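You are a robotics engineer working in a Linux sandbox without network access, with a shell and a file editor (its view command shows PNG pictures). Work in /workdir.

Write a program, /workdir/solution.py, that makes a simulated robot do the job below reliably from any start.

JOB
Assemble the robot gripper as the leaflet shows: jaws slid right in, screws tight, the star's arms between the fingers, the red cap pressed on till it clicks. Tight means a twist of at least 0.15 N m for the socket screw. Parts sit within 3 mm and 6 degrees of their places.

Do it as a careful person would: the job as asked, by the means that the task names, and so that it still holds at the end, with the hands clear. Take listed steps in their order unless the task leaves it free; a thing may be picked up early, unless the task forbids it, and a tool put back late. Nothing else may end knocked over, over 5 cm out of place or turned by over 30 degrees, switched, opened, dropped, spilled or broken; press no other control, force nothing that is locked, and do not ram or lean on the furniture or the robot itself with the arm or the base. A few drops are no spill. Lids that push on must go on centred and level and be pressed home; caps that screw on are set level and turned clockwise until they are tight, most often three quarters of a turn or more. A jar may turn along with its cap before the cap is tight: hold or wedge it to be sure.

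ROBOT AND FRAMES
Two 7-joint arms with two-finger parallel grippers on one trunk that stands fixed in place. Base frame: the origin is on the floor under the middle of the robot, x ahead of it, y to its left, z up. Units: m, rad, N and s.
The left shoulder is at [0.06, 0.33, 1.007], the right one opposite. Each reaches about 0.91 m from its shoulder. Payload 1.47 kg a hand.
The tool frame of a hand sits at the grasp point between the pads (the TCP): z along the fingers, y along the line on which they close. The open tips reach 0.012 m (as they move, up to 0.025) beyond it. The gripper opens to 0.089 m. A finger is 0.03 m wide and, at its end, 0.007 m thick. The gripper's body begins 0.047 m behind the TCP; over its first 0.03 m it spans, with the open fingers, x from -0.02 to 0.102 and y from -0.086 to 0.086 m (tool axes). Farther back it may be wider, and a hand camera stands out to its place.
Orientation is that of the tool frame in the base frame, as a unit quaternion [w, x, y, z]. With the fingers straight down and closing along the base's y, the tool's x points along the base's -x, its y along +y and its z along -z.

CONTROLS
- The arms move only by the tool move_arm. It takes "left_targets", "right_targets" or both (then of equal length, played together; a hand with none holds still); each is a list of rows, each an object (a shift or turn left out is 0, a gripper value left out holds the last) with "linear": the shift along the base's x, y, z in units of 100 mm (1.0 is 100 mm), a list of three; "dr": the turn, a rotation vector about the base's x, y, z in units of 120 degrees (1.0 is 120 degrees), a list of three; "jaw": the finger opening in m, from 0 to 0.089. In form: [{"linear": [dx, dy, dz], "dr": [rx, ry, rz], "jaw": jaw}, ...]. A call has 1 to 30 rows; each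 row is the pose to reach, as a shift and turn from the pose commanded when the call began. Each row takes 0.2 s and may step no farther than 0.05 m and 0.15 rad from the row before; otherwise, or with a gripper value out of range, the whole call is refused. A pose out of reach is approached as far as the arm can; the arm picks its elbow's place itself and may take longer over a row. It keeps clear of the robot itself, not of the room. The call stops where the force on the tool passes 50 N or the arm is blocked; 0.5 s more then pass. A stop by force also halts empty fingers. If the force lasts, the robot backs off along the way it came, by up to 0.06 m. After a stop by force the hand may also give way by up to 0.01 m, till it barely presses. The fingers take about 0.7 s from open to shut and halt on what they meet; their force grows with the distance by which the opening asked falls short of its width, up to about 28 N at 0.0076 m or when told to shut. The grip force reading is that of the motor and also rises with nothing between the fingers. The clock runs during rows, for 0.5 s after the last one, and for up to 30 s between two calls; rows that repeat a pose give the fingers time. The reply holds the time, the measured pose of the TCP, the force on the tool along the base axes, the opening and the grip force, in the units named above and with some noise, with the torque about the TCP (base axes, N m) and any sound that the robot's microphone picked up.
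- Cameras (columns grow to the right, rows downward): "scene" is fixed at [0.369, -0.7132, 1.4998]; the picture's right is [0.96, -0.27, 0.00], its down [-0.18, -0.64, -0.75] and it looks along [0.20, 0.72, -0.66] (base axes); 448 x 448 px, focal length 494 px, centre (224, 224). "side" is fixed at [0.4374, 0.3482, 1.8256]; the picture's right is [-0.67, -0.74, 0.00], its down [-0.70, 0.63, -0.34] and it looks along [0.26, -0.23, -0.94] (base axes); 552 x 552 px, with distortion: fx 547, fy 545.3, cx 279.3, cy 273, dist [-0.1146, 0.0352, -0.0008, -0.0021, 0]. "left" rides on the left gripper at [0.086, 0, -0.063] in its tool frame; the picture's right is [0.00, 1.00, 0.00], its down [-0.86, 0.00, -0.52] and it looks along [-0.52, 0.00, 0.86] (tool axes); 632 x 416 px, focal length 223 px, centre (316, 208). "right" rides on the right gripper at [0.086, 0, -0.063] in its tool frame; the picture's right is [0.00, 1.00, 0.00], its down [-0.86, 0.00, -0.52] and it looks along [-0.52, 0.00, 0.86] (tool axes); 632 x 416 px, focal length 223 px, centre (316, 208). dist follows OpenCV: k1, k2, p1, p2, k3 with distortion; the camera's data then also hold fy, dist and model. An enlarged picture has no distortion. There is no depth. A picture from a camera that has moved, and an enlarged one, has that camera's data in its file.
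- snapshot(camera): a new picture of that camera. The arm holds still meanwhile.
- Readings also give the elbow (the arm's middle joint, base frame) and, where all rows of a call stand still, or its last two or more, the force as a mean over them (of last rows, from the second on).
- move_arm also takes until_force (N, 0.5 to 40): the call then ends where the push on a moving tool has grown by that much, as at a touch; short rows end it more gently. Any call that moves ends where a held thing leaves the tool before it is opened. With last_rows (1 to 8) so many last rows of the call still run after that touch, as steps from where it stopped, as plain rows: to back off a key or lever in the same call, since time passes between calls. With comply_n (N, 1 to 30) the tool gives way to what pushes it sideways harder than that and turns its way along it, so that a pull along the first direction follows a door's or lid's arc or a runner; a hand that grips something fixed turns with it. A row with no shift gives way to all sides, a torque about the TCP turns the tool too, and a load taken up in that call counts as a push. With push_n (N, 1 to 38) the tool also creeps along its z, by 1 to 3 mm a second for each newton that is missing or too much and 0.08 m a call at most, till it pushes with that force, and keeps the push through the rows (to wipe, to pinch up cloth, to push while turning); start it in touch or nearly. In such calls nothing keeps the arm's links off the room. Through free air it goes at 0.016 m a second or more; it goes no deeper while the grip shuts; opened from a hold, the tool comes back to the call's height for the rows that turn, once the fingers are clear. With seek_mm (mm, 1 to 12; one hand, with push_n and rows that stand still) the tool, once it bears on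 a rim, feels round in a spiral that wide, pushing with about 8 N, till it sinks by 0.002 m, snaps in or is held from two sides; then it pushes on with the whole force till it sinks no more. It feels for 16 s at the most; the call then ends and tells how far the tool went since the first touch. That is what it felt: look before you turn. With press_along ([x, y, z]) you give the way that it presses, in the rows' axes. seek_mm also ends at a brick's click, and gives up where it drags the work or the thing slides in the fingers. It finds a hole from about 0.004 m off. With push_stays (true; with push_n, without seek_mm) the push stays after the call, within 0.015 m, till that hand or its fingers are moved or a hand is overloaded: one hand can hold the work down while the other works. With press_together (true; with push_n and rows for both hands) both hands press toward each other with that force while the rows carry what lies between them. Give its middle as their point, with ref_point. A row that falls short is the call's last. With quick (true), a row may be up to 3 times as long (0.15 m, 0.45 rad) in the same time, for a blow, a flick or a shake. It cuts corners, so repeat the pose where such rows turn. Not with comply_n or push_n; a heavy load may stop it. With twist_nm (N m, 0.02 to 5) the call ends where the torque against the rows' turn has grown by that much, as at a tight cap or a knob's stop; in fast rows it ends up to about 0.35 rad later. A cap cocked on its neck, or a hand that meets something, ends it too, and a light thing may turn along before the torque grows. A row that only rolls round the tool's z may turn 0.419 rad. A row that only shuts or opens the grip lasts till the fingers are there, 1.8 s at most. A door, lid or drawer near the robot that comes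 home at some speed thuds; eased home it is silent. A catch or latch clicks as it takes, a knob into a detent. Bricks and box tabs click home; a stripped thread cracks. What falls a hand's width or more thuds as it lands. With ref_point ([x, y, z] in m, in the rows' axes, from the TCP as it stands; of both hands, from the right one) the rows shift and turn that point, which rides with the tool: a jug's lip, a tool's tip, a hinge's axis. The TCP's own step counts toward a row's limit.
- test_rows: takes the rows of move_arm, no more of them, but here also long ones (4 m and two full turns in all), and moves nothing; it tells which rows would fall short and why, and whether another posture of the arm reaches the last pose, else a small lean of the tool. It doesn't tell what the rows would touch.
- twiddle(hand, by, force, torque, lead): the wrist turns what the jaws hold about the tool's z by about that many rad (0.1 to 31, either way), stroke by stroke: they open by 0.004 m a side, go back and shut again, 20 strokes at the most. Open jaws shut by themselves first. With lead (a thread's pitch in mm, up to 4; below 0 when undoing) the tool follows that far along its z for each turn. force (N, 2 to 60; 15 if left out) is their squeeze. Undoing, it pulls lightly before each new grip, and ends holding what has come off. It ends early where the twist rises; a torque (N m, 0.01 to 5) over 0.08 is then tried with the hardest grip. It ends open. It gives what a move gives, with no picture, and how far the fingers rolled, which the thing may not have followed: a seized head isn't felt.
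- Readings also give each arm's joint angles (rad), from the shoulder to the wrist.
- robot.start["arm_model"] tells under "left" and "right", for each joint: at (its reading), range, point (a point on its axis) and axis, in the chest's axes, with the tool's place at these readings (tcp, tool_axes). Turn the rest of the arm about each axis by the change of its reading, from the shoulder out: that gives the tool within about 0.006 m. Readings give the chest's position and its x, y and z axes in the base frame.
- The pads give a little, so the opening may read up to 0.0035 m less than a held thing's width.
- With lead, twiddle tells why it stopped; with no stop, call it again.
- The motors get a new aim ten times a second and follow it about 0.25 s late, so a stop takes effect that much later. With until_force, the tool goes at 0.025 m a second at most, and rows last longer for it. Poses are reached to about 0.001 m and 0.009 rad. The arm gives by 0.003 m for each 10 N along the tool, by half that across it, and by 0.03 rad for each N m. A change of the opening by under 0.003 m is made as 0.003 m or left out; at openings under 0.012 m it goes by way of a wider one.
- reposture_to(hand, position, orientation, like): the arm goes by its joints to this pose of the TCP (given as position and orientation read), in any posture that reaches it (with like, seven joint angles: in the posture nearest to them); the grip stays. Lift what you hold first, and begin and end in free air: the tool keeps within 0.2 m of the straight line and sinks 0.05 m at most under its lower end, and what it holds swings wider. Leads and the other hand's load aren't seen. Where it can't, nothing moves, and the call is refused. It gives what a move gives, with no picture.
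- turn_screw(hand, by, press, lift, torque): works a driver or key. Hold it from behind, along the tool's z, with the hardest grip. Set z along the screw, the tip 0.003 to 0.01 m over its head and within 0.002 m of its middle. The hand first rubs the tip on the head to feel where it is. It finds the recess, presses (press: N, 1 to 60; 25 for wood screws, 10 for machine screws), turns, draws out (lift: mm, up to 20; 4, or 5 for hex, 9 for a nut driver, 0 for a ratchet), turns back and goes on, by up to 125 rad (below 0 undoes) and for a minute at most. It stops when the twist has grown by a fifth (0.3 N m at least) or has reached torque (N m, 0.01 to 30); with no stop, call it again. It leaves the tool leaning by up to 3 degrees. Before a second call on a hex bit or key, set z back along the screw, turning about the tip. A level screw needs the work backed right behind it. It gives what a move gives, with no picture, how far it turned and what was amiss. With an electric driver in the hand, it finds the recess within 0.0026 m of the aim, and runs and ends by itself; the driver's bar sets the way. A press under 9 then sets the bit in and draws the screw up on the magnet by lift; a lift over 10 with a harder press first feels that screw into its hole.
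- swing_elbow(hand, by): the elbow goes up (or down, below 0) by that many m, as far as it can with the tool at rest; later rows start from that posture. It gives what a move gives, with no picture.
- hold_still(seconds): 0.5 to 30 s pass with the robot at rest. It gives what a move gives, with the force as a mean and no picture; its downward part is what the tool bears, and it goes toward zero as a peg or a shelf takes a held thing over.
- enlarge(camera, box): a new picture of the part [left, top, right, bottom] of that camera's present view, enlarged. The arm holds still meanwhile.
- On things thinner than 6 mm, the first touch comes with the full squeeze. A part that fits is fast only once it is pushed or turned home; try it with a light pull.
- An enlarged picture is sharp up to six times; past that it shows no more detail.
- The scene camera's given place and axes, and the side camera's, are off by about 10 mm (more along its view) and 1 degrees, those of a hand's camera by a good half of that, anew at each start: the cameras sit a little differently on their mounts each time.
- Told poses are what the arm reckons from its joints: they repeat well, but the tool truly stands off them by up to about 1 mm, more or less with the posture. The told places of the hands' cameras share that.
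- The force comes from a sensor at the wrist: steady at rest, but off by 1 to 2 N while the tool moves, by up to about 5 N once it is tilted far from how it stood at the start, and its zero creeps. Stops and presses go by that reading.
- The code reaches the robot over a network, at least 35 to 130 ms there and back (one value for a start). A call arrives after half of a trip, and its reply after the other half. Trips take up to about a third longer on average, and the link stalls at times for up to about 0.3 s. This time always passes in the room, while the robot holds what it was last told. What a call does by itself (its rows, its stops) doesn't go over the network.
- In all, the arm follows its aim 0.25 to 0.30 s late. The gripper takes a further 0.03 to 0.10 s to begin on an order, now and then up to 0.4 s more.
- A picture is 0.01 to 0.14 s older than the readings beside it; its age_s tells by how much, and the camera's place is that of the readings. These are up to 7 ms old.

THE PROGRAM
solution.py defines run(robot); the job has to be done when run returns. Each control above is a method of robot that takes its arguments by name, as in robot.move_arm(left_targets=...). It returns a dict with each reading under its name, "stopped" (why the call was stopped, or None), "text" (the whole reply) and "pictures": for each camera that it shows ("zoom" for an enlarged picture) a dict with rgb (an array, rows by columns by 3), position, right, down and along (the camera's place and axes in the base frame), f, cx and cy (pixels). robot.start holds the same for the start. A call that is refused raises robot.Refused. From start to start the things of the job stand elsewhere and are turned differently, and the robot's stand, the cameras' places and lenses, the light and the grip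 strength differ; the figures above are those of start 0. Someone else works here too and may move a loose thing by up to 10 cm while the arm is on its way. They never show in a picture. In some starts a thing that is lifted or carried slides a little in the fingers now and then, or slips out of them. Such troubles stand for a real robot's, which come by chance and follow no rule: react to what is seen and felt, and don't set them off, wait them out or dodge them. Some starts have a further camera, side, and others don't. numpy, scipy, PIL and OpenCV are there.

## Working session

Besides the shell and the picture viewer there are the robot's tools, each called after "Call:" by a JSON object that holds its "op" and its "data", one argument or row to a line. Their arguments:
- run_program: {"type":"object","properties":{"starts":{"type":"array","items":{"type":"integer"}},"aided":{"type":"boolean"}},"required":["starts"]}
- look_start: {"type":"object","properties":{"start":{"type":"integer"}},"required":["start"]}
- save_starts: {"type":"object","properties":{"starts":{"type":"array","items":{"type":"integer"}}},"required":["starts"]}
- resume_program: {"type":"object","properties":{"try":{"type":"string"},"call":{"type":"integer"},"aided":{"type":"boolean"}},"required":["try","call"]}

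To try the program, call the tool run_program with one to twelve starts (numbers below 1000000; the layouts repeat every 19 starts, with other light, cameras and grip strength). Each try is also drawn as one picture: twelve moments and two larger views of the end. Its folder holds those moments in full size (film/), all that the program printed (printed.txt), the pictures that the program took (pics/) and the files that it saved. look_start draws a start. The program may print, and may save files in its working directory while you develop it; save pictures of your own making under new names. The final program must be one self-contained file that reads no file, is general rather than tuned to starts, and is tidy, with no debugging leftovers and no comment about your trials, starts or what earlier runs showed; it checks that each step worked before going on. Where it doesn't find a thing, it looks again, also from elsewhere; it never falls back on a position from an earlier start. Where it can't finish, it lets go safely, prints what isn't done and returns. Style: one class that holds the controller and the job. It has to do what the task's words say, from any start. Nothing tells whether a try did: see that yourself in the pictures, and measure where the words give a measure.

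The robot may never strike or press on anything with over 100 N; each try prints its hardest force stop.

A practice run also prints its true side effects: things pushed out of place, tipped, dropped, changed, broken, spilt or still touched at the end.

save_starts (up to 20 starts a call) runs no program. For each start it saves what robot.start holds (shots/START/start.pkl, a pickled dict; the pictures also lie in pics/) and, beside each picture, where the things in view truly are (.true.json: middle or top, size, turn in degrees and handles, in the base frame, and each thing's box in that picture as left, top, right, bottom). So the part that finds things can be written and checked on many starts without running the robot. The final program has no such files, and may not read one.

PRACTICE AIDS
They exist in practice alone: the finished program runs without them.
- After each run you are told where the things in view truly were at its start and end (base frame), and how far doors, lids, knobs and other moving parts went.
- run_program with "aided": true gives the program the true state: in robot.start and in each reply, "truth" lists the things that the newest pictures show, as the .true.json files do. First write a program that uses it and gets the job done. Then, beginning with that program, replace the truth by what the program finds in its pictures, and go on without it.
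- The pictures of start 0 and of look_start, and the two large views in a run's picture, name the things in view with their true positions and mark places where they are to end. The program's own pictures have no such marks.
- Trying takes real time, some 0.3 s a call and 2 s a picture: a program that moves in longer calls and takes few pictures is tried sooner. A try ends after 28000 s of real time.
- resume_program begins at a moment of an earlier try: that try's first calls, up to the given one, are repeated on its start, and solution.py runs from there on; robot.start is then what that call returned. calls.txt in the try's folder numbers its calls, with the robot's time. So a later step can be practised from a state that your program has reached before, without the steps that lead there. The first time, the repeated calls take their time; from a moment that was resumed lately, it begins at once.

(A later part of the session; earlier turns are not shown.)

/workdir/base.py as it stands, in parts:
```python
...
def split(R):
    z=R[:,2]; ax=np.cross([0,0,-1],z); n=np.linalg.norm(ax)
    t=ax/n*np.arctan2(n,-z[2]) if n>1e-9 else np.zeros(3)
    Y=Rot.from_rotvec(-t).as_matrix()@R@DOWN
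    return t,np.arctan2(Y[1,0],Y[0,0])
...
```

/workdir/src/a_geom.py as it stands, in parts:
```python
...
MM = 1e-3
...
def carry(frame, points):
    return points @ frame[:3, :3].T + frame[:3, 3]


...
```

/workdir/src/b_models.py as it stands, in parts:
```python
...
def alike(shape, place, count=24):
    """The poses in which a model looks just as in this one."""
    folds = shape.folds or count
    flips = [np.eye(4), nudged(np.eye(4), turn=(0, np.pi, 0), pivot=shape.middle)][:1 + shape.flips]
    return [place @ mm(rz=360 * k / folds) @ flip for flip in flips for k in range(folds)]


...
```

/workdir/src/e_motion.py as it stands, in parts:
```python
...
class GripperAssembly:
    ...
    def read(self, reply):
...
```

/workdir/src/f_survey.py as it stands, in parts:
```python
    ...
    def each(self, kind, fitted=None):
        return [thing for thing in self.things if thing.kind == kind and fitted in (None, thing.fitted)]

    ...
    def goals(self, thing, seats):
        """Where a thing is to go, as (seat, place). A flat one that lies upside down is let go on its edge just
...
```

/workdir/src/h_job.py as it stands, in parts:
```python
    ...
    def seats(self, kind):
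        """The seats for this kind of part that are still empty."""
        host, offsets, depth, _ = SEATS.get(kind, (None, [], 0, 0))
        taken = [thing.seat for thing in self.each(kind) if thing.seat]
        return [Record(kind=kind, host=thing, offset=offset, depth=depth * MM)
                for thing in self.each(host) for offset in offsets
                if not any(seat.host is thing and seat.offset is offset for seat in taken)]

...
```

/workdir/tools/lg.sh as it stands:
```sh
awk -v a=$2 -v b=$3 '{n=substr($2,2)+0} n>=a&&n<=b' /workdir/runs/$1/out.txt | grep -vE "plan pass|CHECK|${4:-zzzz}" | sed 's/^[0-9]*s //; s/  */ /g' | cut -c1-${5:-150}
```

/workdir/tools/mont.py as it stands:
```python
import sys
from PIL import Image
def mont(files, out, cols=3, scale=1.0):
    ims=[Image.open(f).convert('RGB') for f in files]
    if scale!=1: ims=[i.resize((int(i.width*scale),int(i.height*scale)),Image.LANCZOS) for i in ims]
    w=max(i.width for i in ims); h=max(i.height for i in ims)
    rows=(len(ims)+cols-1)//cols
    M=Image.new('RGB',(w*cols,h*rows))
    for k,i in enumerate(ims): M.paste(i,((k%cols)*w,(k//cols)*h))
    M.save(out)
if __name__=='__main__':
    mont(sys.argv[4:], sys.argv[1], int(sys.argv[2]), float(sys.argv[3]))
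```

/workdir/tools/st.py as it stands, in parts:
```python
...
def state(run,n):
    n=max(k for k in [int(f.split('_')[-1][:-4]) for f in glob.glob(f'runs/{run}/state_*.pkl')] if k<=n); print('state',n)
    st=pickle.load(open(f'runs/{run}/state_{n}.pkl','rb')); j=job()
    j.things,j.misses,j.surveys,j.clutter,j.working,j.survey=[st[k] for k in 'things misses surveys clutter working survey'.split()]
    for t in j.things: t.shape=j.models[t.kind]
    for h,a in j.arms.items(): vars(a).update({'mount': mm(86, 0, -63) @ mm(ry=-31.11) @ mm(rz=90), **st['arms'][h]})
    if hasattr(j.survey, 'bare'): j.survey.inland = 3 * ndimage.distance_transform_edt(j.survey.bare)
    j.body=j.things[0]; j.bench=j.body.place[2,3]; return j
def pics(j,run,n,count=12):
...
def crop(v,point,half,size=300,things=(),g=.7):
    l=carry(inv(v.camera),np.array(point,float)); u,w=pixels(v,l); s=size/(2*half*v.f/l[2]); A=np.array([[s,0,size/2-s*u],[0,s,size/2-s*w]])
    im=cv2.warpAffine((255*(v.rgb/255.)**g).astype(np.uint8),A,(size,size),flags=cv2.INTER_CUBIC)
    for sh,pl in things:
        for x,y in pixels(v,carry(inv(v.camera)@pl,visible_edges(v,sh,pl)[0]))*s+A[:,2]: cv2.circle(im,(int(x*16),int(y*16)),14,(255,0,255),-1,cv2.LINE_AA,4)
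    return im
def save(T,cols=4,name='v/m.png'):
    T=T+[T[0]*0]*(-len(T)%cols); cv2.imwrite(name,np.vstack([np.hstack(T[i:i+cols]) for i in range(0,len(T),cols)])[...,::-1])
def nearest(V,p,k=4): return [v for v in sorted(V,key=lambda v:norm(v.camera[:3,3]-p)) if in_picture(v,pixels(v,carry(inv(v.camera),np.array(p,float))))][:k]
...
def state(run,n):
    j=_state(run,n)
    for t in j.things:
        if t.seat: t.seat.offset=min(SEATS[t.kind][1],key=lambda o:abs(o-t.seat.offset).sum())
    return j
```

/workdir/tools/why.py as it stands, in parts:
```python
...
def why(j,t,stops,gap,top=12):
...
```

```bash
cd /workdir && sh tools/lg.sh 030_start5 900 1700 "bearings|way |engage|   out|socket|twist|locate (finger|screw|holder)|found (star|cap)|sunk|grip|insert T|before|astray" 130 | awk '/INJECT/{p=1} p' | head -70; cat tools/why.py tools/pl.py
```

```text
#989 INJECT key 0.23 [0.510 -0.066 0.892]
#990 SETBACK injected drop of the key 
#1022 found key 0.83 0.83 [0.506 -0.137 0.744] 0.0620
#1023 FIT key [0.506 -0.137 0.744] 0.0620
#1028 inspect key [-3.1 -1.1 0.5] 0.57 0.82
#1028 plan right 6.12 0.0040 0.36 90.00 True
#1033 closed 0.0061 0.0059 [0.00 -0.40 0.20] [0.21 0.04 -0.45 0.08 -0.04 -0.13]
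#1040 FIT key [0.625 -0.372 0.742] 0.0622
#1044 inspect key [0.1 0.6 7.2] 0.70 3.94
#1044 plan right 2.67 0.0100 0.48 30.00 False
#1049 closed 0.0760 0.0760 [0.50 -0.60 0.50] [0.04 -0.19 0.02 0.11 -0.11 0.14]
#1053 tip [0.4 2.7 -1.2 0.4 -0.1 0.5] 0.73
#1059 tip [0.01 0.09 0.05 0.11 -0.04 -0.06] 0.74
#1065 tip [-0.01 -0.10 0.01 -0.01 -0.01 -0.04] 0.74
#1071 tip [-0.00 0.10 0.00 0.05 -0.00 0.04] 0.74
#1077 tip [-0.11 -0.13 0.03 0.01 0.08 0.00] 0.74
#1083 tip [0.08 0.06 -0.08 -0.11 -0.04 -0.02] 0.75
#1089 tip [0.01 0.09 0.05 0.10 -0.03 -0.03] 0.74
#1095 tip [-0.00 -0.10 -0.02 -0.07 -0.01 -0.03] 0.74
#1099 SETBACK the key does not go in 
#1102 tip [0.0 1.4 -1.2 -0.9 -0.0 0.6] 0.79
#1108 tip [0.00 0.50 -0.32 -0.46 -0.02 -0.04] 0.77
#1114 tip [-0.01 0.22 -0.28 -0.35 -0.01 0.15] 0.79
#1120 tip [0.01 -0.37 0.39 0.20 -0.02 -0.23] 0.77
#1126 tip [0.01 0.25 -0.38 -0.40 -0.00 -0.08] 0.78
#1132 tip [0.01 0.18 -0.15 -0.12 -0.02 -0.07] 0.77
#1138 tip [-0.02 -0.15 -0.09 -0.34 0.01 -0.03] 0.76
#1144 tip [-0.02 0.16 -0.07 0.01 0.01 -0.05] 0.77
#1184 found key 0.75 0.75 [0.338 -0.357 0.747] 0.0620
#1184 FIT key [0.338 -0.357 0.747] 0.0620
#1189 inspect key [-0.4 -0.3 1.5] 0.54 0.32
#1189 plan right 4.32 0.0130 0.23 45.00 False
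#1194 closed 0.0770 0.0760 [0.70 -0.60 0.40] [0.01 0.47 -0.29 -0.31 -0.13 -0.32]
#1236 SETBACK the key does not go in 
#1314 found key 0.81 0.81 [0.500 -0.376 0.744] 0.0620
#1314 FIT key [0.500 -0.376 0.744] 0.0620
#1319 inspect key [-0.2 0.2 4.8] 0.67 3.11
#1319 plan right 5.36 0.0100 0.33 60.00 False
#1324 closed 0.0760 0.0760 [1.0 -0.6 0.2] [-0.08 0.02 0.31 -0.13 0.04 0.22]
#1366 SETBACK the key does not go in 
#1445 found key 0.82 0.82 [0.433 -0.363 0.745] 0.0620
#1445 FIT key [0.433 -0.363 0.745] 0.0620
#1451 inspect key [-0.4 0.0 2.1] 0.57 0.0885
#1451 plan right 5.59 0.0080 0.40 60.00 False
#1456 closed 0.0061 0.0059 [0.9 -1.0 -0.1] [0.49 -0.16 -0.05 0.03 0.21 0.23]
#1462 insert False [1.0 -0.2 0.9 0.2 -0.1 0.1] [0.7 -0.6 5.4] 
#1464 FIT key [0.564 -0.274 0.745] 1.00
#1469 inspect key [23.1 -1.8 125.0] 0.19 172.64
#1469 SETBACK the key is not where it was 
#1501 found key 0.71 0.71 [0.614 -0.334 0.747] 0.0620
#1501 FIT key [0.614 -0.334 0.747] 0.0620
#1506 inspect key [-1.8 -1.1 7.3] 0.65 7.16
#1506 plan right 5.62 0.0065 0.38 60.00 False
#1511 closed 0.0760 0.0760 [0.40 -0.40 -0.40] [-0.36 -0.08 0.15 -0.17 -0.17 0.14]
#1554 SETBACK the key does not go in 
#1595 inspect key [-0.70 -0.67 0.38] 0.29 0.31
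#1595 found key 0.54 0.21 [0.548 -0.429 0.865] -0.99
#1595 FIT key [0.548 -0.429 0.865] -0.99
#1599 inspect key [-1.4 0.6 -11.5] 0.31 0.0120
#1599 plan right 7.77 0.0065 0.47 135.00 True
#1604 closed 0.0760 0.0760 [0.4 -0.9 6.2] [-0.4 -0.1 -2.8 -0.1 -0.0 -0.2]
#1611 FIT key [0.631 -0.355 0.744] 0.0670
#1616 inspect key [-0.2 2.5 7.0] 0.71 4.18
#1616 plan right 4.47 0.0080 0.55 60.00 False
#1621 closed 0.0061 0.0059 [1.2 -0.6 0.0] [0.62 0.43 -0.01 -0.09 -0.16 -0.03]
#1628 insert False [0.2 -0.2 -1.0 -0.3 -0.0 -0.0] [-0.10 -0.10 0.00] 
#1631 locate key [-0.0 -0.1 1.0 0.3 0.0 1.2] 0.0725 
#1634 SETBACK the right arm falls short of its goal 
#1636 SETBACK the right arm falls short of its goal 
#1644 SETBACK the right arm falls short of its goal 
exec(open('tools/pl.py').read().split("if __name__")[0])
import collections
def why(j,t,stops,gap,top=12):
    ob=j.scene(t); G=j.grasps.setdefault(t.kind,None) or grasps_of(t.shape,GRIP_FACES[t.kind]); j.grasps[t.kind]=G
    st,cr=j.rough_costs(G,stops,ob,gap); c=st.min(0)+cr+np.array([g.cost for g in G])[:,None]; print(len(G),'grasps; reach',np.isfinite(st.min((0,2))).sum(),'rough',np.isfinite(c.min(1)).sum())
    seen=collections.OrderedDict(); ok=set()
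    for k in np.argsort(c.min(1))[:min(150,np.isfinite(c.min(1)).sum())]:
        e=c[k].argmin(); g=G[k]; x,spot=j.exact_crowding(g,stops[e],ob,gap); b=stops[e][1]@g.tool
        key=(round(g.width/MM),round(np.arccos(-g.tool[2,2])/DEG),round(np.arccos(-b[2,2])/DEG),float(round(b[2,0],1)),bool(np.isfinite(x)))
        seen.setdefault(key,(round(c[k,e],1),st[:,k,e].round(1),round(float(x),1),spot.round(3),b[:3,3].round(3)))
    for k,v in list(seen.items())[:top]: print(k,*v)
if __name__=='__main__':
  for run,n in (('029_start8',729),('029_start13',981)):
    j=state(run,n); t=j.each('key')[0]; print(t.place.round(3), j.each('holder')[0].place[:3,3])
    why(j,t,[(None,p) for p in alike(t.shape,t.place)],4*MM); why(j,t,j.goals(t,j.seats('key')),2.5*MM)
exec(open('tools/st.py').read())
STATE={'sleeve':53,'piston':134,'jaw':230,'cover':249,'dowel':307,'finger':385,'screw':449,'star':871,'cap':891}
def setup(kind,bx,by,k,dx,dy,yaw,z=0):
    j=state('021_start2',STATE[kind]); sh=pose((bx-j.body.place[0,3],by-j.body.place[1,3],0))
    for t in j.things: t.place=sh@t.place
    j.clutter=[(m,sh@p) for m,p in j.clutter]; j.survey.corner=j.survey.corner+sh[:3,3]
    t=j.each(kind,fitted=False)[0]; t.place=pose(j.body.place[:3,3]+(dx,dy,z),UP*yaw*DEG)@t.shape.rests[k].place
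    return j,t
def tell(j,t,p):
    g=p.grasp; ob=j.scene(t); a=p.start@g.tool; b=p.end@g.tool
    print(' ->',p.arm.name,'cost %.1f hold %.2f depth %.1f width %.0f gap %.1f'%(p.cost,g.cost,g.depth/MM,g.width/MM,p.gap/MM),'lean %.0f(cam %.1f) %.0f(cam %.1f)'%(np.arccos(-a[2,2])/DEG,a[2,0],np.arccos(-b[2,2])/DEG,b[2,0]),'strain %.2f %.2f'%(j.strain(p.arm,a),j.strain(p.arm,b)),'crowd %.2f %.2f'%(j.exact_crowding(g,(None,p.start),ob,p.gap)[0],j.exact_crowding(g,(p.seat,p.end),ob,2.5*MM)[0]),'to',p.seat and p.seat.host.kind,p.end[2,:3].round(1))
if __name__=='__main__':
  for a in eval(sys.argv[1]):
    j,t=setup(*a); t0=time.time()
    try: tell(j,t,j.plan(t,j.seats(t.kind)))
    except RuntimeError as e: print(e)
    print(a,'%.1fs'%(time.time()-t0))
```

```bash
cd /workdir && sh tools/lg.sh 030_start5 1044 1100 "way " 130 | head -30; python3 tools/mont.py v/m.png 3 0.7 runs/030_start5/o1044_*.jpg runs/030_start5/o1047_*.jpg runs/030_start5/o1059_*.jpg runs/030_start5/o1060_*.jpg runs/030_start7/o1202_*.jpg runs/030_start7/o1203_*.jpg runs/030_start7/o1290_*.jpg runs/030_start7/o1295_*.jpg runs/030_start7/o1296_*.jpg runs/030_start7/o1285_*.jpg
```

```text
#1044 inspect key [0.1 0.6 7.2] 0.70 3.94
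#1044 sunk 1.50 -0.0000
#1044 plan right 2.67 0.0100 0.48 30.00 False
#1047 before [-0.46 0.16 -0.34 0.02 -0.00 -0.01] 0.73
#1049 closed 0.0760 0.0760 [0.50 -0.60 0.50] [0.04 -0.19 0.02 0.11 -0.11 0.14]
#1053 tip [0.4 2.7 -1.2 0.4 -0.1 0.5] 0.73
#1054 locate holder [-1.3 -0.1 -0.2 0.0 0.0 0.1] 0.62 
#1056 insert True [0.5 -0.3 43.4 -0.2 -0.2 -0.2] [0.100 0.000 1.100] 
#1059 tip [0.01 0.09 0.05 0.11 -0.04 -0.06] 0.74
#1060 locate holder [-0.20 -0.11 -0.22 0.00 0.00 0.04] 0.62 
#1062 insert True [-0.5 -0.2 43.6 0.4 -0.1 0.3] [-0.300 -0.100 0.800] 
#1065 tip [-0.01 -0.10 0.01 -0.01 -0.01 -0.04] 0.74
#1066 locate holder [0.05 0.03 0.00 0.00 0.00 -0.01] 0.61 
#1068 insert True [-0.4 0.0 43.7 -0.2 0.2 -0.2] [0.200 0.000 0.800] 
#1071 tip [-0.00 0.10 0.00 0.05 -0.00 0.04] 0.74
#1072 locate holder [-0.00 0.02 0.19 0.00 0.00 0.00] 0.62 
#1074 insert True [-0.7 -0.4 43.8 -0.0 -0.2 0.3] [-0.1 0.0 1.3] 
#1077 tip [-0.11 -0.13 0.03 0.01 0.08 0.00] 0.74
#1078 locate holder [0.08 0.03 -0.19 0.00 0.00 -0.04] 0.61 
#1080 insert True [0.6 -0.1 43.6 -0.0 -0.1 -0.1] [0.200 0.200 1.000] 
#1083 tip [0.08 0.06 -0.08 -0.11 -0.04 -0.02] 0.75
#1084 locate holder [-0.01 0.14 -0.07 0.00 0.00 0.08] 0.62 
#1086 insert True [-0.2 -0.9 43.1 -0.0 0.1 -0.1] [-0.100 0.000 1.100] 
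#1089 tip [0.01 0.09 0.05 0.10 -0.03 -0.03] 0.74
#1090 locate holder [-0.27 -0.05 0.34 0.00 0.00 -0.02] 0.63 
#1092 insert True [0.1 0.0 43.5 0.1 0.0 -0.1] [-0.1 -0.1 1.3] 
#1095 tip [-0.00 -0.10 -0.02 -0.07 -0.01 -0.03] 0.74
#1096 locate holder [0.07 -0.03 0.06 0.00 0.00 -0.01] 0.62 
#1098 insert True [0.4 0.7 42.3 0.2 0.0 -0.1] [-0.6 -0.2 1.8] 
#1099 SETBACK the key does not go in 
```

View /workdir/v/m.png

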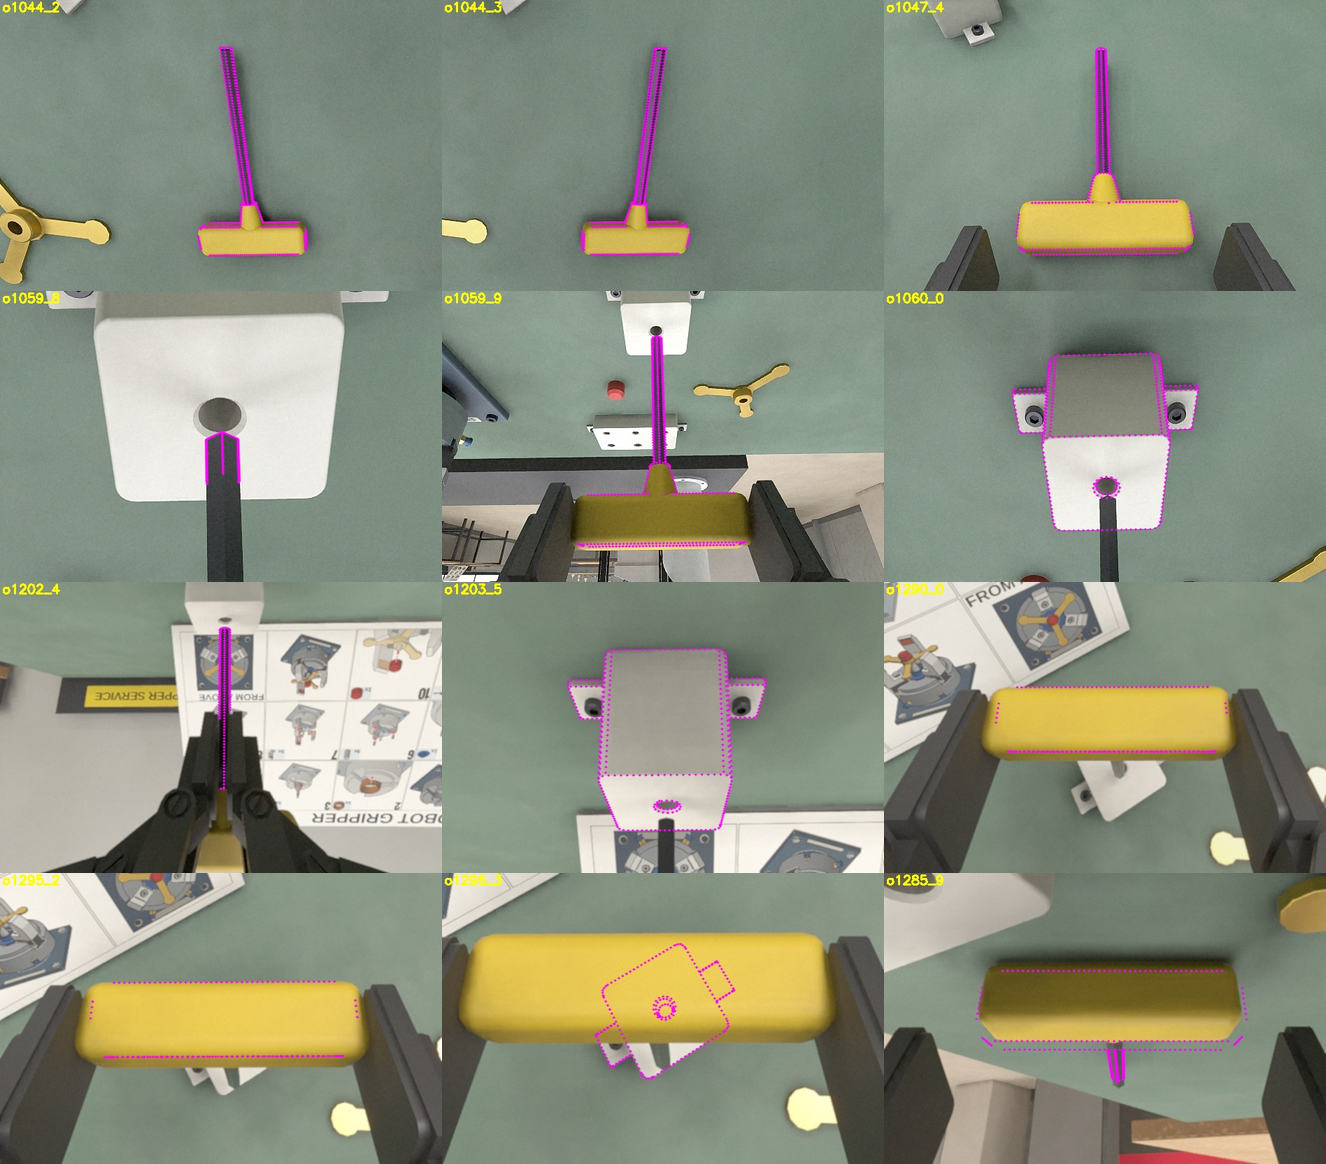

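```bash
cd /workdir && for r in runs/02*_* runs/030_start{4,17,18}; do [ -f $r/out.txt ] && awk -v r=$(basename $r) '/ tip /{t=$0} /locate holder/{p=1;h=$0} p&&/ insert /{print r,t,"|",$0; p=0}' $r/out.txt; done | sed 's/[0-9]*s #//g; s/  */ /g' | cut -c1-170 | head -40
```

```text
021_start2 827 tip [0.12 -0.11 -0.08 0.03 -0.07 -0.07] 0.77 | 830 insert False [-0.3 0.8 1.8 0.0 -0.1 0.1] [-2.1 0.3 5.0] 
021_start5 734 tip [-0.00 -0.01 -0.20 0.04 -0.01 0.08] 0.76 | 737 insert False [0.38 -0.09 0.51 0.10 0.04 0.30] [-0.9 -0.2 3.5] 
022_start0 1168 tip [-0.09 0.03 -0.07 -0.01 0.07 0.01] 0.72 | 1171 insert False [0.1 -0.4 3.4 0.0 0.1 -0.1] [-1.4 -0.1 5.0] 
022_start0 1176 tip [-0.1 -7.2 -1.6 -4.0 -0.0 0.0] 0.83 | 1179 insert False [-0.4 -0.2 2.9 0.4 -0.2 0.0] [-1.9 -0.3 6.0] 
022_start0 1184 tip [-1.4 -7.1 -1.8 -4.0 0.7 0.2] 0.83 | 1187 insert False [0.0 -0.5 3.0 0.1 0.1 -0.2] [-1.5 -0.5 5.7] 
022_start0 1192 tip [-0.1 -6.6 -1.9 -3.7 0.1 0.1] 0.83 | 1195 insert False [-0.0 -0.5 2.5 0.1 0.0 -0.0] [-1.7 0.1 5.7] 
022_start0 1200 tip [0.02 0.16 -0.41 -0.03 -0.02 -0.01] 0.54 | 1203 insert False [-0.4 -0.1 2.6 -0.1 -0.0 -0.1] [-0.6 -0.6 5.3] 
022_start0 1208 tip [-1.3 -7.7 -1.8 -4.2 0.6 0.1] 0.82 | 1211 insert False [0.1 -0.4 2.9 0.2 0.0 -0.2] [-1.9 -0.7 5.8] 
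022_start0 1217 tip [-0.05 0.25 -0.38 0.03 0.15 0.08] 0.69 | 1220 insert False [-0.1 -0.0 2.8 0.2 0.2 -0.2] [-1.7 -0.2 5.7] 
022_start0 1225 tip [-0.1 -5.9 -1.8 -3.2 0.1 0.1] 0.82 | 1228 insert False [0.2 -0.4 2.3 -0.0 0.1 -0.0] [-1.3 -0.2 5.5] 
022_start0 1233 tip [0.21 0.32 -0.35 0.09 -0.19 -0.07] 0.56 | 1236 insert False [-0.4 -0.2 3.5 -0.1 -0.2 -0.0] [-0.7 -0.2 5.0] 
022_start0 1241 tip [-0.15 -0.07 0.06 -0.02 0.07 -0.01] 0.62 | 1244 insert False [-0.1 -0.3 2.4 -0.1 -0.0 -0.1] [-0.1 -0.4 4.2] 
022_start0 1249 tip [0.13 0.00 -0.07 -0.02 -0.08 -0.01] 0.53 | 1252 insert False [-0.3 0.3 2.4 0.2 0.1 0.0] [-0.7 -0.4 4.9] 
022_start0 1257 tip [-1.3 -5.8 -2.0 -3.2 0.6 0.1] 0.80 | 1260 insert False [0.4 -0.2 2.0 0.4 0.2 0.0] [-1.4 0.1 4.3] 
022_start0 1392 tip [0.13 0.36 -0.08 0.15 -0.14 0.00] 0.72 | 1395 insert False [0.6 -0.6 2.9 0.1 -0.0 0.5] [-1.5 -0.6 4.8] 
022_start0 1400 tip [-0.5 -6.4 -1.6 -3.6 0.2 -0.0] 0.83 | 1403 insert False [0.2 -0.6 2.6 0.4 0.1 -0.1] [-1.2 -1.0 4.6] 
022_start0 1408 tip [-0.01 -0.13 -0.33 -0.18 -0.02 -0.02] 0.65 | 1411 insert True [-0.5 -0.2 2.8 -0.3 0.2 0.3] [0.300 0.100 1.100] 
022_start0 1416 tip [-0.00 0.37 0.09 0.22 -0.01 0.00] 0.55 | 1419 insert False [-0.4 -0.2 2.4 0.1 0.2 -0.2] [-1.8 -1.0 4.7] 
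022_start0 1424 tip [0.01 -0.01 0.03 0.00 -0.02 -0.01] 0.62 | 1427 insert False [-0.6 0.0 2.3 0.1 0.1 -0.2] [-1.3 -0.6 4.7] 
022_start0 1432 tip [-1.4 -6.8 -1.6 -3.8 0.7 0.2] 0.83 | 1435 insert False [0.0 0.2 3.0 0.2 -0.1 0.3] [-1.7 -0.8 6.3] 
022_start0 1441 tip [-0.12 0.23 -0.44 -0.01 0.18 0.11] 0.67 | 1444 insert False [-0.2 -0.6 2.8 -0.0 0.1 0.3] [-1.1 -0.9 5.6] 
022_start0 1449 tip [0.08 -0.09 0.11 -0.00 0.01 0.06] 0.68 | 1452 insert False [-0.4 -0.3 2.5 0.2 0.1 -0.2] [-1.9 -0.4 4.8] 
022_start0 1457 tip [-0.11 0.05 0.03 0.04 0.09 0.02] 0.55 | 1460 insert False [0.4 0.3 2.5 0.1 0.3 -0.2] [-1.0 -0.9 4.8] 
022_start0 1465 tip [-0.2 -6.5 -1.7 -3.6 0.1 0.1] 0.83 | 1468 insert False [0.2 -0.3 2.7 -0.0 0.1 -0.1] [-1.4 -0.7 4.7] 
022_start0 1473 tip [-0.07 0.10 -0.30 -0.03 0.00 0.00] 0.60 | 1476 insert False [0.2 0.0 2.0 0.1 0.1 0.1] [-1.9 -0.3 3.9] 
022_start0 1481 tip [0.07 0.02 -0.08 -0.02 -0.06 -0.04] 0.64 | 1484 insert False [0.2 -0.4 2.1 -0.1 0.1 -0.1] [-1.7 -0.1 4.5] 
022_start1 775 tip [0.07 0.03 -0.18 -0.10 -0.01 0.19] 0.73 | 778 insert False [0.2 -0.3 2.0 0.2 0.0 0.2] [-1.1 -0.4 4.7] 
022_start1 831 tip [-0.1 -1.4 -3.2 -0.9 -0.0 0.2] 0.60 | 834 insert True [-0.3 -0.3 46.1 -0.1 0.3 0.3] [0.100 -0.200 1.000] 
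022_start1 839 tip [0.04 -0.04 0.10 0.03 -0.04 -0.06] 0.71 | 842 insert False [-0.3 -0.6 1.5 0.1 0.1 -0.1] [-0.4 -0.2 3.3] 
022_start10 786 tip [-0.05 -0.09 -0.16 -0.13 0.01 0.06] 0.73 | 789 insert False [-0.4 -0.9 2.3 -0.1 -0.0 -0.2] [-0.7 0.0 4.5] 
022_start10 794 tip [-0.7 -6.7 -2.1 -4.3 0.4 -0.1] 0.66 | 797 insert False [0.4 0.0 1.3 0.3 0.2 0.1] [-1.2 0.2 3.9] 
022_start10 997 tip [-0.1 -0.7 -7.2 -0.5 0.0 -0.0] 0.75 | 1000 insert False [-0.6 -0.5 1.9 -0.0 -0.0 0.2] [-0.8 0.2 3.6] 
024_start11 1360 tip [-0.29 0.83 -0.25 0.31 0.13 -0.06] 0.75 | 1363 insert False [0.3 -0.8 1.2 -0.2 0.1 0.3] [-0.6 -0.2 3.3] 
024_start11 1580 tip [-0.02 0.22 -0.10 0.03 -0.02 0.08] 0.75 | 1583 insert False [-0.5 0.2 1.3 -0.0 -0.2 0.1] [-0.6 -0.1 3.4] 
024_start12 833 tip [0.23 -0.02 0.02 0.01 -0.09 0.00] 0.75 | 836 insert False [-0.23 -0.33 0.97 0.09 0.01 -0.06] [-0.9 -0.2 3.6] 
024_start14 766 tip [-0.1 -0.5 -11.0 -0.5 0.0 0.1] 0.66 | 769 insert False [0.53 -0.25 0.70 0.12 0.31 -0.22] [-0.8 0.1 2.9] 
024_start3 830 tip [0.02 -0.06 0.19 0.06 -0.02 -0.04] 0.74 | 833 insert False [-0.4 -0.6 1.4 0.0 -0.3 0.1] [-1.1 0.2 4.3] 
024_start6 848 tip [0.05 -0.18 -0.14 -0.15 -0.03 0.11] 0.67 | 851 insert False [-0.35 0.09 0.18 -0.16 0.00 -0.12] [-1.1 0.2 2.3] 
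029_start13 886 tip [-0.08 0.18 -0.30 -0.06 -0.01 0.02] 0.64 | 889 insert False [0.47 -0.16 0.38 0.02 0.19 0.32] [0.0 -0.1 2.2] 
029_start15 719 tip [-0.01 -0.34 0.57 0.18 -0.00 0.13] 0.66 | 722 insert False [0.2 -0.3 1.2 -0.1 0.2 0.1] [-0.7 -0.2 3.8] 
```

```bash
cd /workdir && sh tools/lg.sh 030_start5 1640 2200 "bearings|way |engage|   out|socket|twist|locate (finger|screw|holder)|sunk|grip|insert T|before|astray" 130 | head -30;  sh tools/lg.sh 030_start7 1600 1900 "bearings|way |engage|   out|socket|twist|locate (finger|screw|holder)|sunk|grip|insert T|before|astray" 130 | head -40; cat > /tmp/t3.py <<'EOF'
exec(open('tools/why.py').read().split("\nif __name__")[0])
j=job()
for k,m in j.models.items():
    if m.rests: print(k,[(r.place[2,:3].round(2).tolist(),bool(r.steady)) for r in m.rests])
EOF
python3 /tmp/t3.py | grep -v "holder\|rack"
```

```text
#1644 SETBACK the right arm falls short of its goal 
#1677 found star 1.01 1.01 [0.422 -0.377 0.740] 1.00
#1677 found cap 1.05 1.05 [0.445 -0.228 0.740] 1.00
#1677 FIT star [0.422 -0.377 0.740] 1.00
#1682 inspect star [-1.0 -0.3 0.3] 0.78 0.0663
#1682 plan right 1.82 0.0080 0.91 11.00 False
#1687 closed 0.0220 0.0215 [0.6 -1.0 -0.2] [0.56 -0.20 0.40 0.03 -0.22 -0.04]
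#1689 INJECT star 0.72 [0.449 -0.095 0.923]
#1690 SETBACK injected drop of the star 
#1721 found star 0.91 0.91 [0.512 -0.159 0.754] -1.00
#1721 found cap 1.04 1.04 [0.444 -0.228 0.740] 1.00
#1721 SETBACK no star is in sight and within reach 
#1752 found star 0.93 0.93 [0.512 -0.160 0.754] -1.00
#1752 found cap 1.08 1.08 [0.445 -0.228 0.740] 1.00
#1752 SETBACK no star is in sight and within reach 
#1606 FIT key [0.632 -0.567 0.753] 0.0646
#1611 inspect key [3.8 -4.9 -7.1] 0.51 0.55
#1611 plan right 6.05 0.0130 0.44 30.00 False
#1616 closed 0.0759 0.0760 [1.0 2.0 1.9] [0.27 -0.19 -0.29 -0.13 0.01 0.03]
#1620 tip [-0.2 -4.0 0.1 -1.5 0.1 -0.4] 0.77
#1623 insert False [-0.06 0.91 -0.47 0.45 -0.28 0.26] [1.4 0.2 1.5] 
#1625 FIT key [0.815 -0.326 0.743] 1.00
#1630 inspect key [2.0 1.9 -0.6] 0.54 0.0295
#1630 plan right 1.79 0.0155 0.24 22.00 False
#1635 closed 0.0759 0.0760 [0.0 1.4 1.8] [0.20 0.18 -0.21 -0.10 -0.10 -0.04]
#1639 tip [-0.6 4.1 0.3 2.1 0.2 0.1] 0.79
#1642 insert False [-0.29 -0.35 0.05 0.12 0.22 -0.22] [-0.2 0.1 2.1] 
#1645 locate key [-0.2 -0.2 -1.6 0.2 -0.0 -0.3] 0.63 
#1645 FIT star [0.714 -0.407 0.741] 1.00
#1649 inspect star [-0.7 0.1 -2.1] 0.70 0.0551
#1649 plan right 1.73 0.0080 0.95 7.00 False
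#1654 closed 0.0218 0.0215 [-0.6 1.0 1.6] [0.12 -0.08 -0.35 -0.02 -0.00 -0.03]
#1656 INJECT star 0.22 [0.712 -0.326 0.782]
#1657 SETBACK injected drop of the star 
#1688 found star 0.96 0.96 [0.714 -0.326 0.741] 1.00
#1688 found cap 0.89 0.89 [0.680 -0.305 0.740] 1.00
#1688 FIT star [0.714 -0.326 0.741] 1.00
#1693 inspect star [-0.57 0.19 -0.07] 0.71 0.0605
#1693 plan right 1.74 0.0080 0.91 11.00 False
#1698 closed 0.0218 0.0215 [-1.1 0.5 2.0] [0.20 -0.34 0.13 -0.22 0.02 0.13]
#1703 locate piston [-0.02 -0.03 0.00 0.27 -0.06 0.00] 0.35 
#1705 insert False [0.02 -0.10 0.33 0.16 0.05 0.13] [-0.3 -0.2 2.6] 
#1708 locate star [-0.20 -0.29 0.48 -0.00 0.00 0.23] 0.68 
#1708 FIT cap [0.680 -0.305 0.740] 1.00
#1712 inspect cap [-0.83 -0.63 -0.91] 0.86 0.0004
#1712 plan right 1.76 0.0100 0.65 7.00 False
#1717 closed 0.0200 0.0200 [-0.8 0.8 2.2] [0.07 -0.43 0.19 -0.10 0.02 -0.07]
#1719 INJECT cap 0.33 [0.690 -0.216 0.832]
#1720 SETBACK injected drop of the cap 
#1726 locate star [0.10 0.03 0.36 -0.00 -0.00 -0.02] 0.72 
#1751 found cap 0.81 0.81 [0.722 -0.239 0.743] 1.00
#1751 FIT cap [0.722 -0.239 0.743] 1.00
#1756 inspect cap [-0.6 0.6 12.6] 0.68 180.00
#1762 locate star [-0.01 -0.02 -0.01 -0.00 0.00 0.01] 0.71 
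#1787 found cap 0.79 0.79 [0.721 -0.239 0.743] 1.00
sleeve [([0.0, 0.0, 1.0], True), ([1.0, -0.0, 0.0], True)]
piston [([0.0, 0.0, 1.0], True), ([0.99, -0.0, -0.16], True)]
jaw [([0.0, 0.0, 1.0], True), ([0.0, 0.0, -1.0], True), ([0.82, -0.0, -0.57], True), ([-1.0, -0.0, 0.0], True), ([-0.0, -0.98, -0.21], True), ([-0.0, 0.98, -0.21], True), ([1.0, -0.0, 0.0], True)]
cover [([0.0, 0.0, 1.0], True), ([0.0, 0.0, -1.0], True)]
dowel [([0.0, 0.0, 1.0], True), ([1.0, -0.0, 0.0], True)]
finger [([0.0, 0.0, 1.0], True), ([0.0, 0.0, -1.0], False), ([-0.0, -1.0, 0.0], True), ([-0.0, 1.0, 0.0], True), ([-1.0, -0.0, 0.0], True), ([0.92, 0.0, -0.4], True)]
screw [([0.0, 0.0, 1.0], True), ([0.99, -0.0, 0.13], True), ([0.0, 0.0, -1.0], True)]
star [([0.0, 0.0, 1.0], True), ([0.0, 0.0, -1.0], True)]
cap [([0.0, 0.0, 1.0], True), ([1.0, -0.0, 0.0], True), ([0.71, -0.0, -0.7], False), ([0.0, 0.0, -1.0], True)]
key [([0.0, 0.0, 1.0], False), ([0.0, 1.0, 0.06], True), ([-0.95, 0.0, 0.31], True), ([-0.0, 0.13, -0.99], True), ([0.0, 0.38, -0.92], True), ([0.0, 0.61, -0.79], False)]
```

```bash
cd /workdir && cat > /tmp/t3.py <<'EOF'
exec(open('tools/why.py').read().split("\nif __name__")[0])
T=[]
for run,n,kind in (('030_start5',1721,'star'),('030_start7',1751,'cap'),('030_start17',945,'key')):
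    j=state(run,n); t=j.each(kind)[0]; print(t.place.round(3), j.body.place[:3,3])
    V=pics(j,run,n); T+=[crop(v,carry(t.place,t.shape.middle),0.09,330,[(t.shape,t.place)]) for v in nearest(V,t.place[:3,3])]
    why(j,t,[(None,p) for p in alike(t.shape,t.place)],2*MM); why(j,t,j.goals(t,j.seats(kind)),2.5*MM,4)
save(T)
EOF
python3 /tmp/t3.py; grep -A1 "#175[16]" runs/030_start7/out.txt | cut -c1-150 | head -20;  python3 tools/mont.py v/m2.png 2 0.7 runs/030_start7/o1756_*.jpg
```

```text
state 1721
[[-0.068  0.998 -0.     0.512]
 [ 0.998  0.068  0.    -0.159]
 [ 0.    -0.    -1.     0.754]
 [ 0.     0.     0.     1.   ]] [0.459 0.    0.739]
1108 grasps; reach 250 rough 215
(12, 165, 15, -0.3, False) 1.8 [inf 0.1] inf [ 0.565 -0.241  0.86 ] [ 0.539 -0.173  0.773]
(12, 165, 15, -0.3, True) 1.9 [0.2 0.1] 0.1 [ 0.507 -0.181  0.745] [ 0.494 -0.172  0.773]
(12, 180, 0, -0.0, True) 1.9 [0.2 0.4] 0.1 [ 0.52  -0.148  0.789] [ 0.51  -0.134  0.774]
(12, 165, 15, 0.3, False) 2.0 [inf 0.3] inf [ 0.566 -0.242  0.864] [ 0.539 -0.173  0.773]
(12, 165, 15, 0.3, True) 2.0 [0.3 inf] 0.1 [ 0.49  -0.156  0.745] [ 0.494 -0.172  0.773]
(12, 150, 30, -0.5, False) 2.2 [inf 0.3] inf [ 0.566 -0.242  0.859] [ 0.541 -0.174  0.771]
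(12, 150, 30, -0.5, True) 2.2 [0.4 0.3] 0.2 [ 0.504 -0.183  0.743] [ 0.496 -0.17   0.771]
(12, 150, 30, 0.5, False) 2.4 [inf 0.5] inf [ 0.566 -0.242  0.861] [ 0.541 -0.174  0.771]
(12, 150, 30, 0.5, True) 2.5 [0.5 inf] 0.2 [ 0.487 -0.158  0.743] [ 0.496 -0.17   0.771]
(12, 135, 45, -0.7, False) 2.8 [inf 0.7] inf [ 0.781 -0.029  0.978] [ 0.498 -0.169  0.77 ]
(12, 135, 45, 0.7, False) 3.0 [inf 0.8] inf [ 0.569 -0.263  0.86 ] [ 0.511 -0.143  0.77 ]
(12, 135, 45, -0.7, True) 3.5 [inf 0.7] 1.0 [ 0.778 -0.038  0.986] [ 0.491 -0.173  0.773]
1108 grasps; reach 790 rough 790
(22, 60, 6, -0.1, True) 0.9 [ 0. inf] 0.1 [0.552 0.345 0.83 ] [0.536 0.33  0.816]
(22, 45, 21, -0.4, True) 1.0 [0.1 inf] 0.1 [0.561 0.345 0.823] [0.541 0.33  0.814]
(22, 60, 6, 0.1, True) 1.0 [0.3 0.2] 0.1 [0.496 0.21  0.833] [0.502 0.191 0.816]
(22, 45, 21, 0.4, True) 1.1 [0.3 inf] 0.1 [0.517 0.189 0.834] [0.509 0.204 0.814]
state 1751
[[ 1.     0.001  0.     0.722]
 [-0.001  1.     0.    -0.239]
 [ 0.     0.     1.     0.743]
 [ 0.     0.     0.     1.   ]] [ 0.709 -0.051  0.74 ]
1446 grasps; reach 562 rough 520
(20, 0, 0, 0.0, True) 0.6 [inf  0.] 0.2 [ 0.738 -0.254  0.743] [ 0.722 -0.239  0.768]
(20, 7, 7, -0.1, True) 0.8 [inf 0.1] 0.2 [ 0.711 -0.259  0.744] [ 0.723 -0.241  0.771]
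(20, 7, 7, -0.1, False) 0.8 [inf 0.1] inf [ 0.815 -0.311  0.857] [ 0.721 -0.238  0.768]
(20, 7, 7, 0.1, True) 0.8 [inf 0.1] 0.1 [ 0.732 -0.259  0.744] [ 0.72  -0.241  0.771]
(20, 11, 11, -0.2, True) 0.8 [inf 0.1] 0.1 [ 0.706 -0.255  0.743] [ 0.723 -0.242  0.77 ]
(20, 11, 11, 0.2, True) 0.8 [inf 0.1] 0.1 [ 0.737 -0.255  0.743] [ 0.721 -0.242  0.77 ]
(20, 15, 15, -0.3, True) 0.9 [inf 0.1] 0.1 [ 0.705 -0.251  0.743] [ 0.722 -0.24   0.771]
(20, 15, 15, 0.3, True) 0.9 [inf 0.2] 0.1 [ 0.741 -0.246  0.743] [ 0.722 -0.241  0.771]
(20, 22, 22, -0.4, True) 1.0 [inf 0.2] 0.2 [ 0.703 -0.245  0.742] [ 0.722 -0.243  0.77 ]
(20, 22, 22, 0.4, True) 1.0 [inf 0.3] 0.2 [ 0.741 -0.245  0.742] [ 0.722 -0.243  0.77 ]
(20, 30, 30, -0.5, True) 1.1 [inf 0.3] 0.2 [ 0.703 -0.242  0.743] [ 0.722 -0.243  0.771]
(20, 30, 30, 0.5, True) 1.2 [inf 0.4] 0.2 [ 0.741 -0.242  0.743] [ 0.722 -0.243  0.771]
1446 grasps; reach 690 rough 690
(20, 11, 11, 0.2, True) 0.8 [inf 0.1] 0.4 [ 0.716 -0.062  0.881] [ 0.707 -0.053  0.906]
(20, 7, 7, 0.1, True) 0.8 [inf 0.1] 0.3 [ 0.712 -0.063  0.881] [ 0.707 -0.051  0.906]
(20, 15, 15, 0.3, True) 0.8 [0.4 0.1] 0.4 [ 0.707 -0.063  0.881] [ 0.705 -0.05   0.906]
(20, 22, 22, 0.4, True) 0.9 [0.2 inf] 0.4 [ 0.721 -0.046  0.881] [ 0.706 -0.045  0.905]
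state 945
4019s #1751 found cap 0.81 0.81 [0.722 -0.239 0.743] 1.00
4019s #1751 CHECK step 11:45:14 cpu 1020 MB 501
4019s #1751   plan pass 0.0050 1446 1 1.47
4019s #1751 FIT cap [0.722 -0.239 0.743] 1.00
4035s #1756   inspect cap [-0.6 0.6 12.6] 0.68 180.00
4035s #1756   sunk -0.16 0.0000
4035s #1756   plan pass 0.0050 1446 0 inf
4035s #1756   plan pass 0.0025 1446 0 inf
4035s #1756   plan pass 0.0040 1446 0 inf
4035s #1756   plan pass 0.0020 1446 0 inf
4035s #1756 SETBACK there is no way to take hold of the cap 
4043s #1758   bearings [-0.03 0.02 -0.06] 0.61 [0.13 -0.83 -0.56]Traceback (most recent call last):
  File "/tmp/t3.py", line 4, in <module>
    j=state(run,n); t=j.each(kind)[0]; print(t.place.round(3), j.body.place[:3,3])
                      ~~~~~~~~~~~~^^^
IndexError: list index out of range
```

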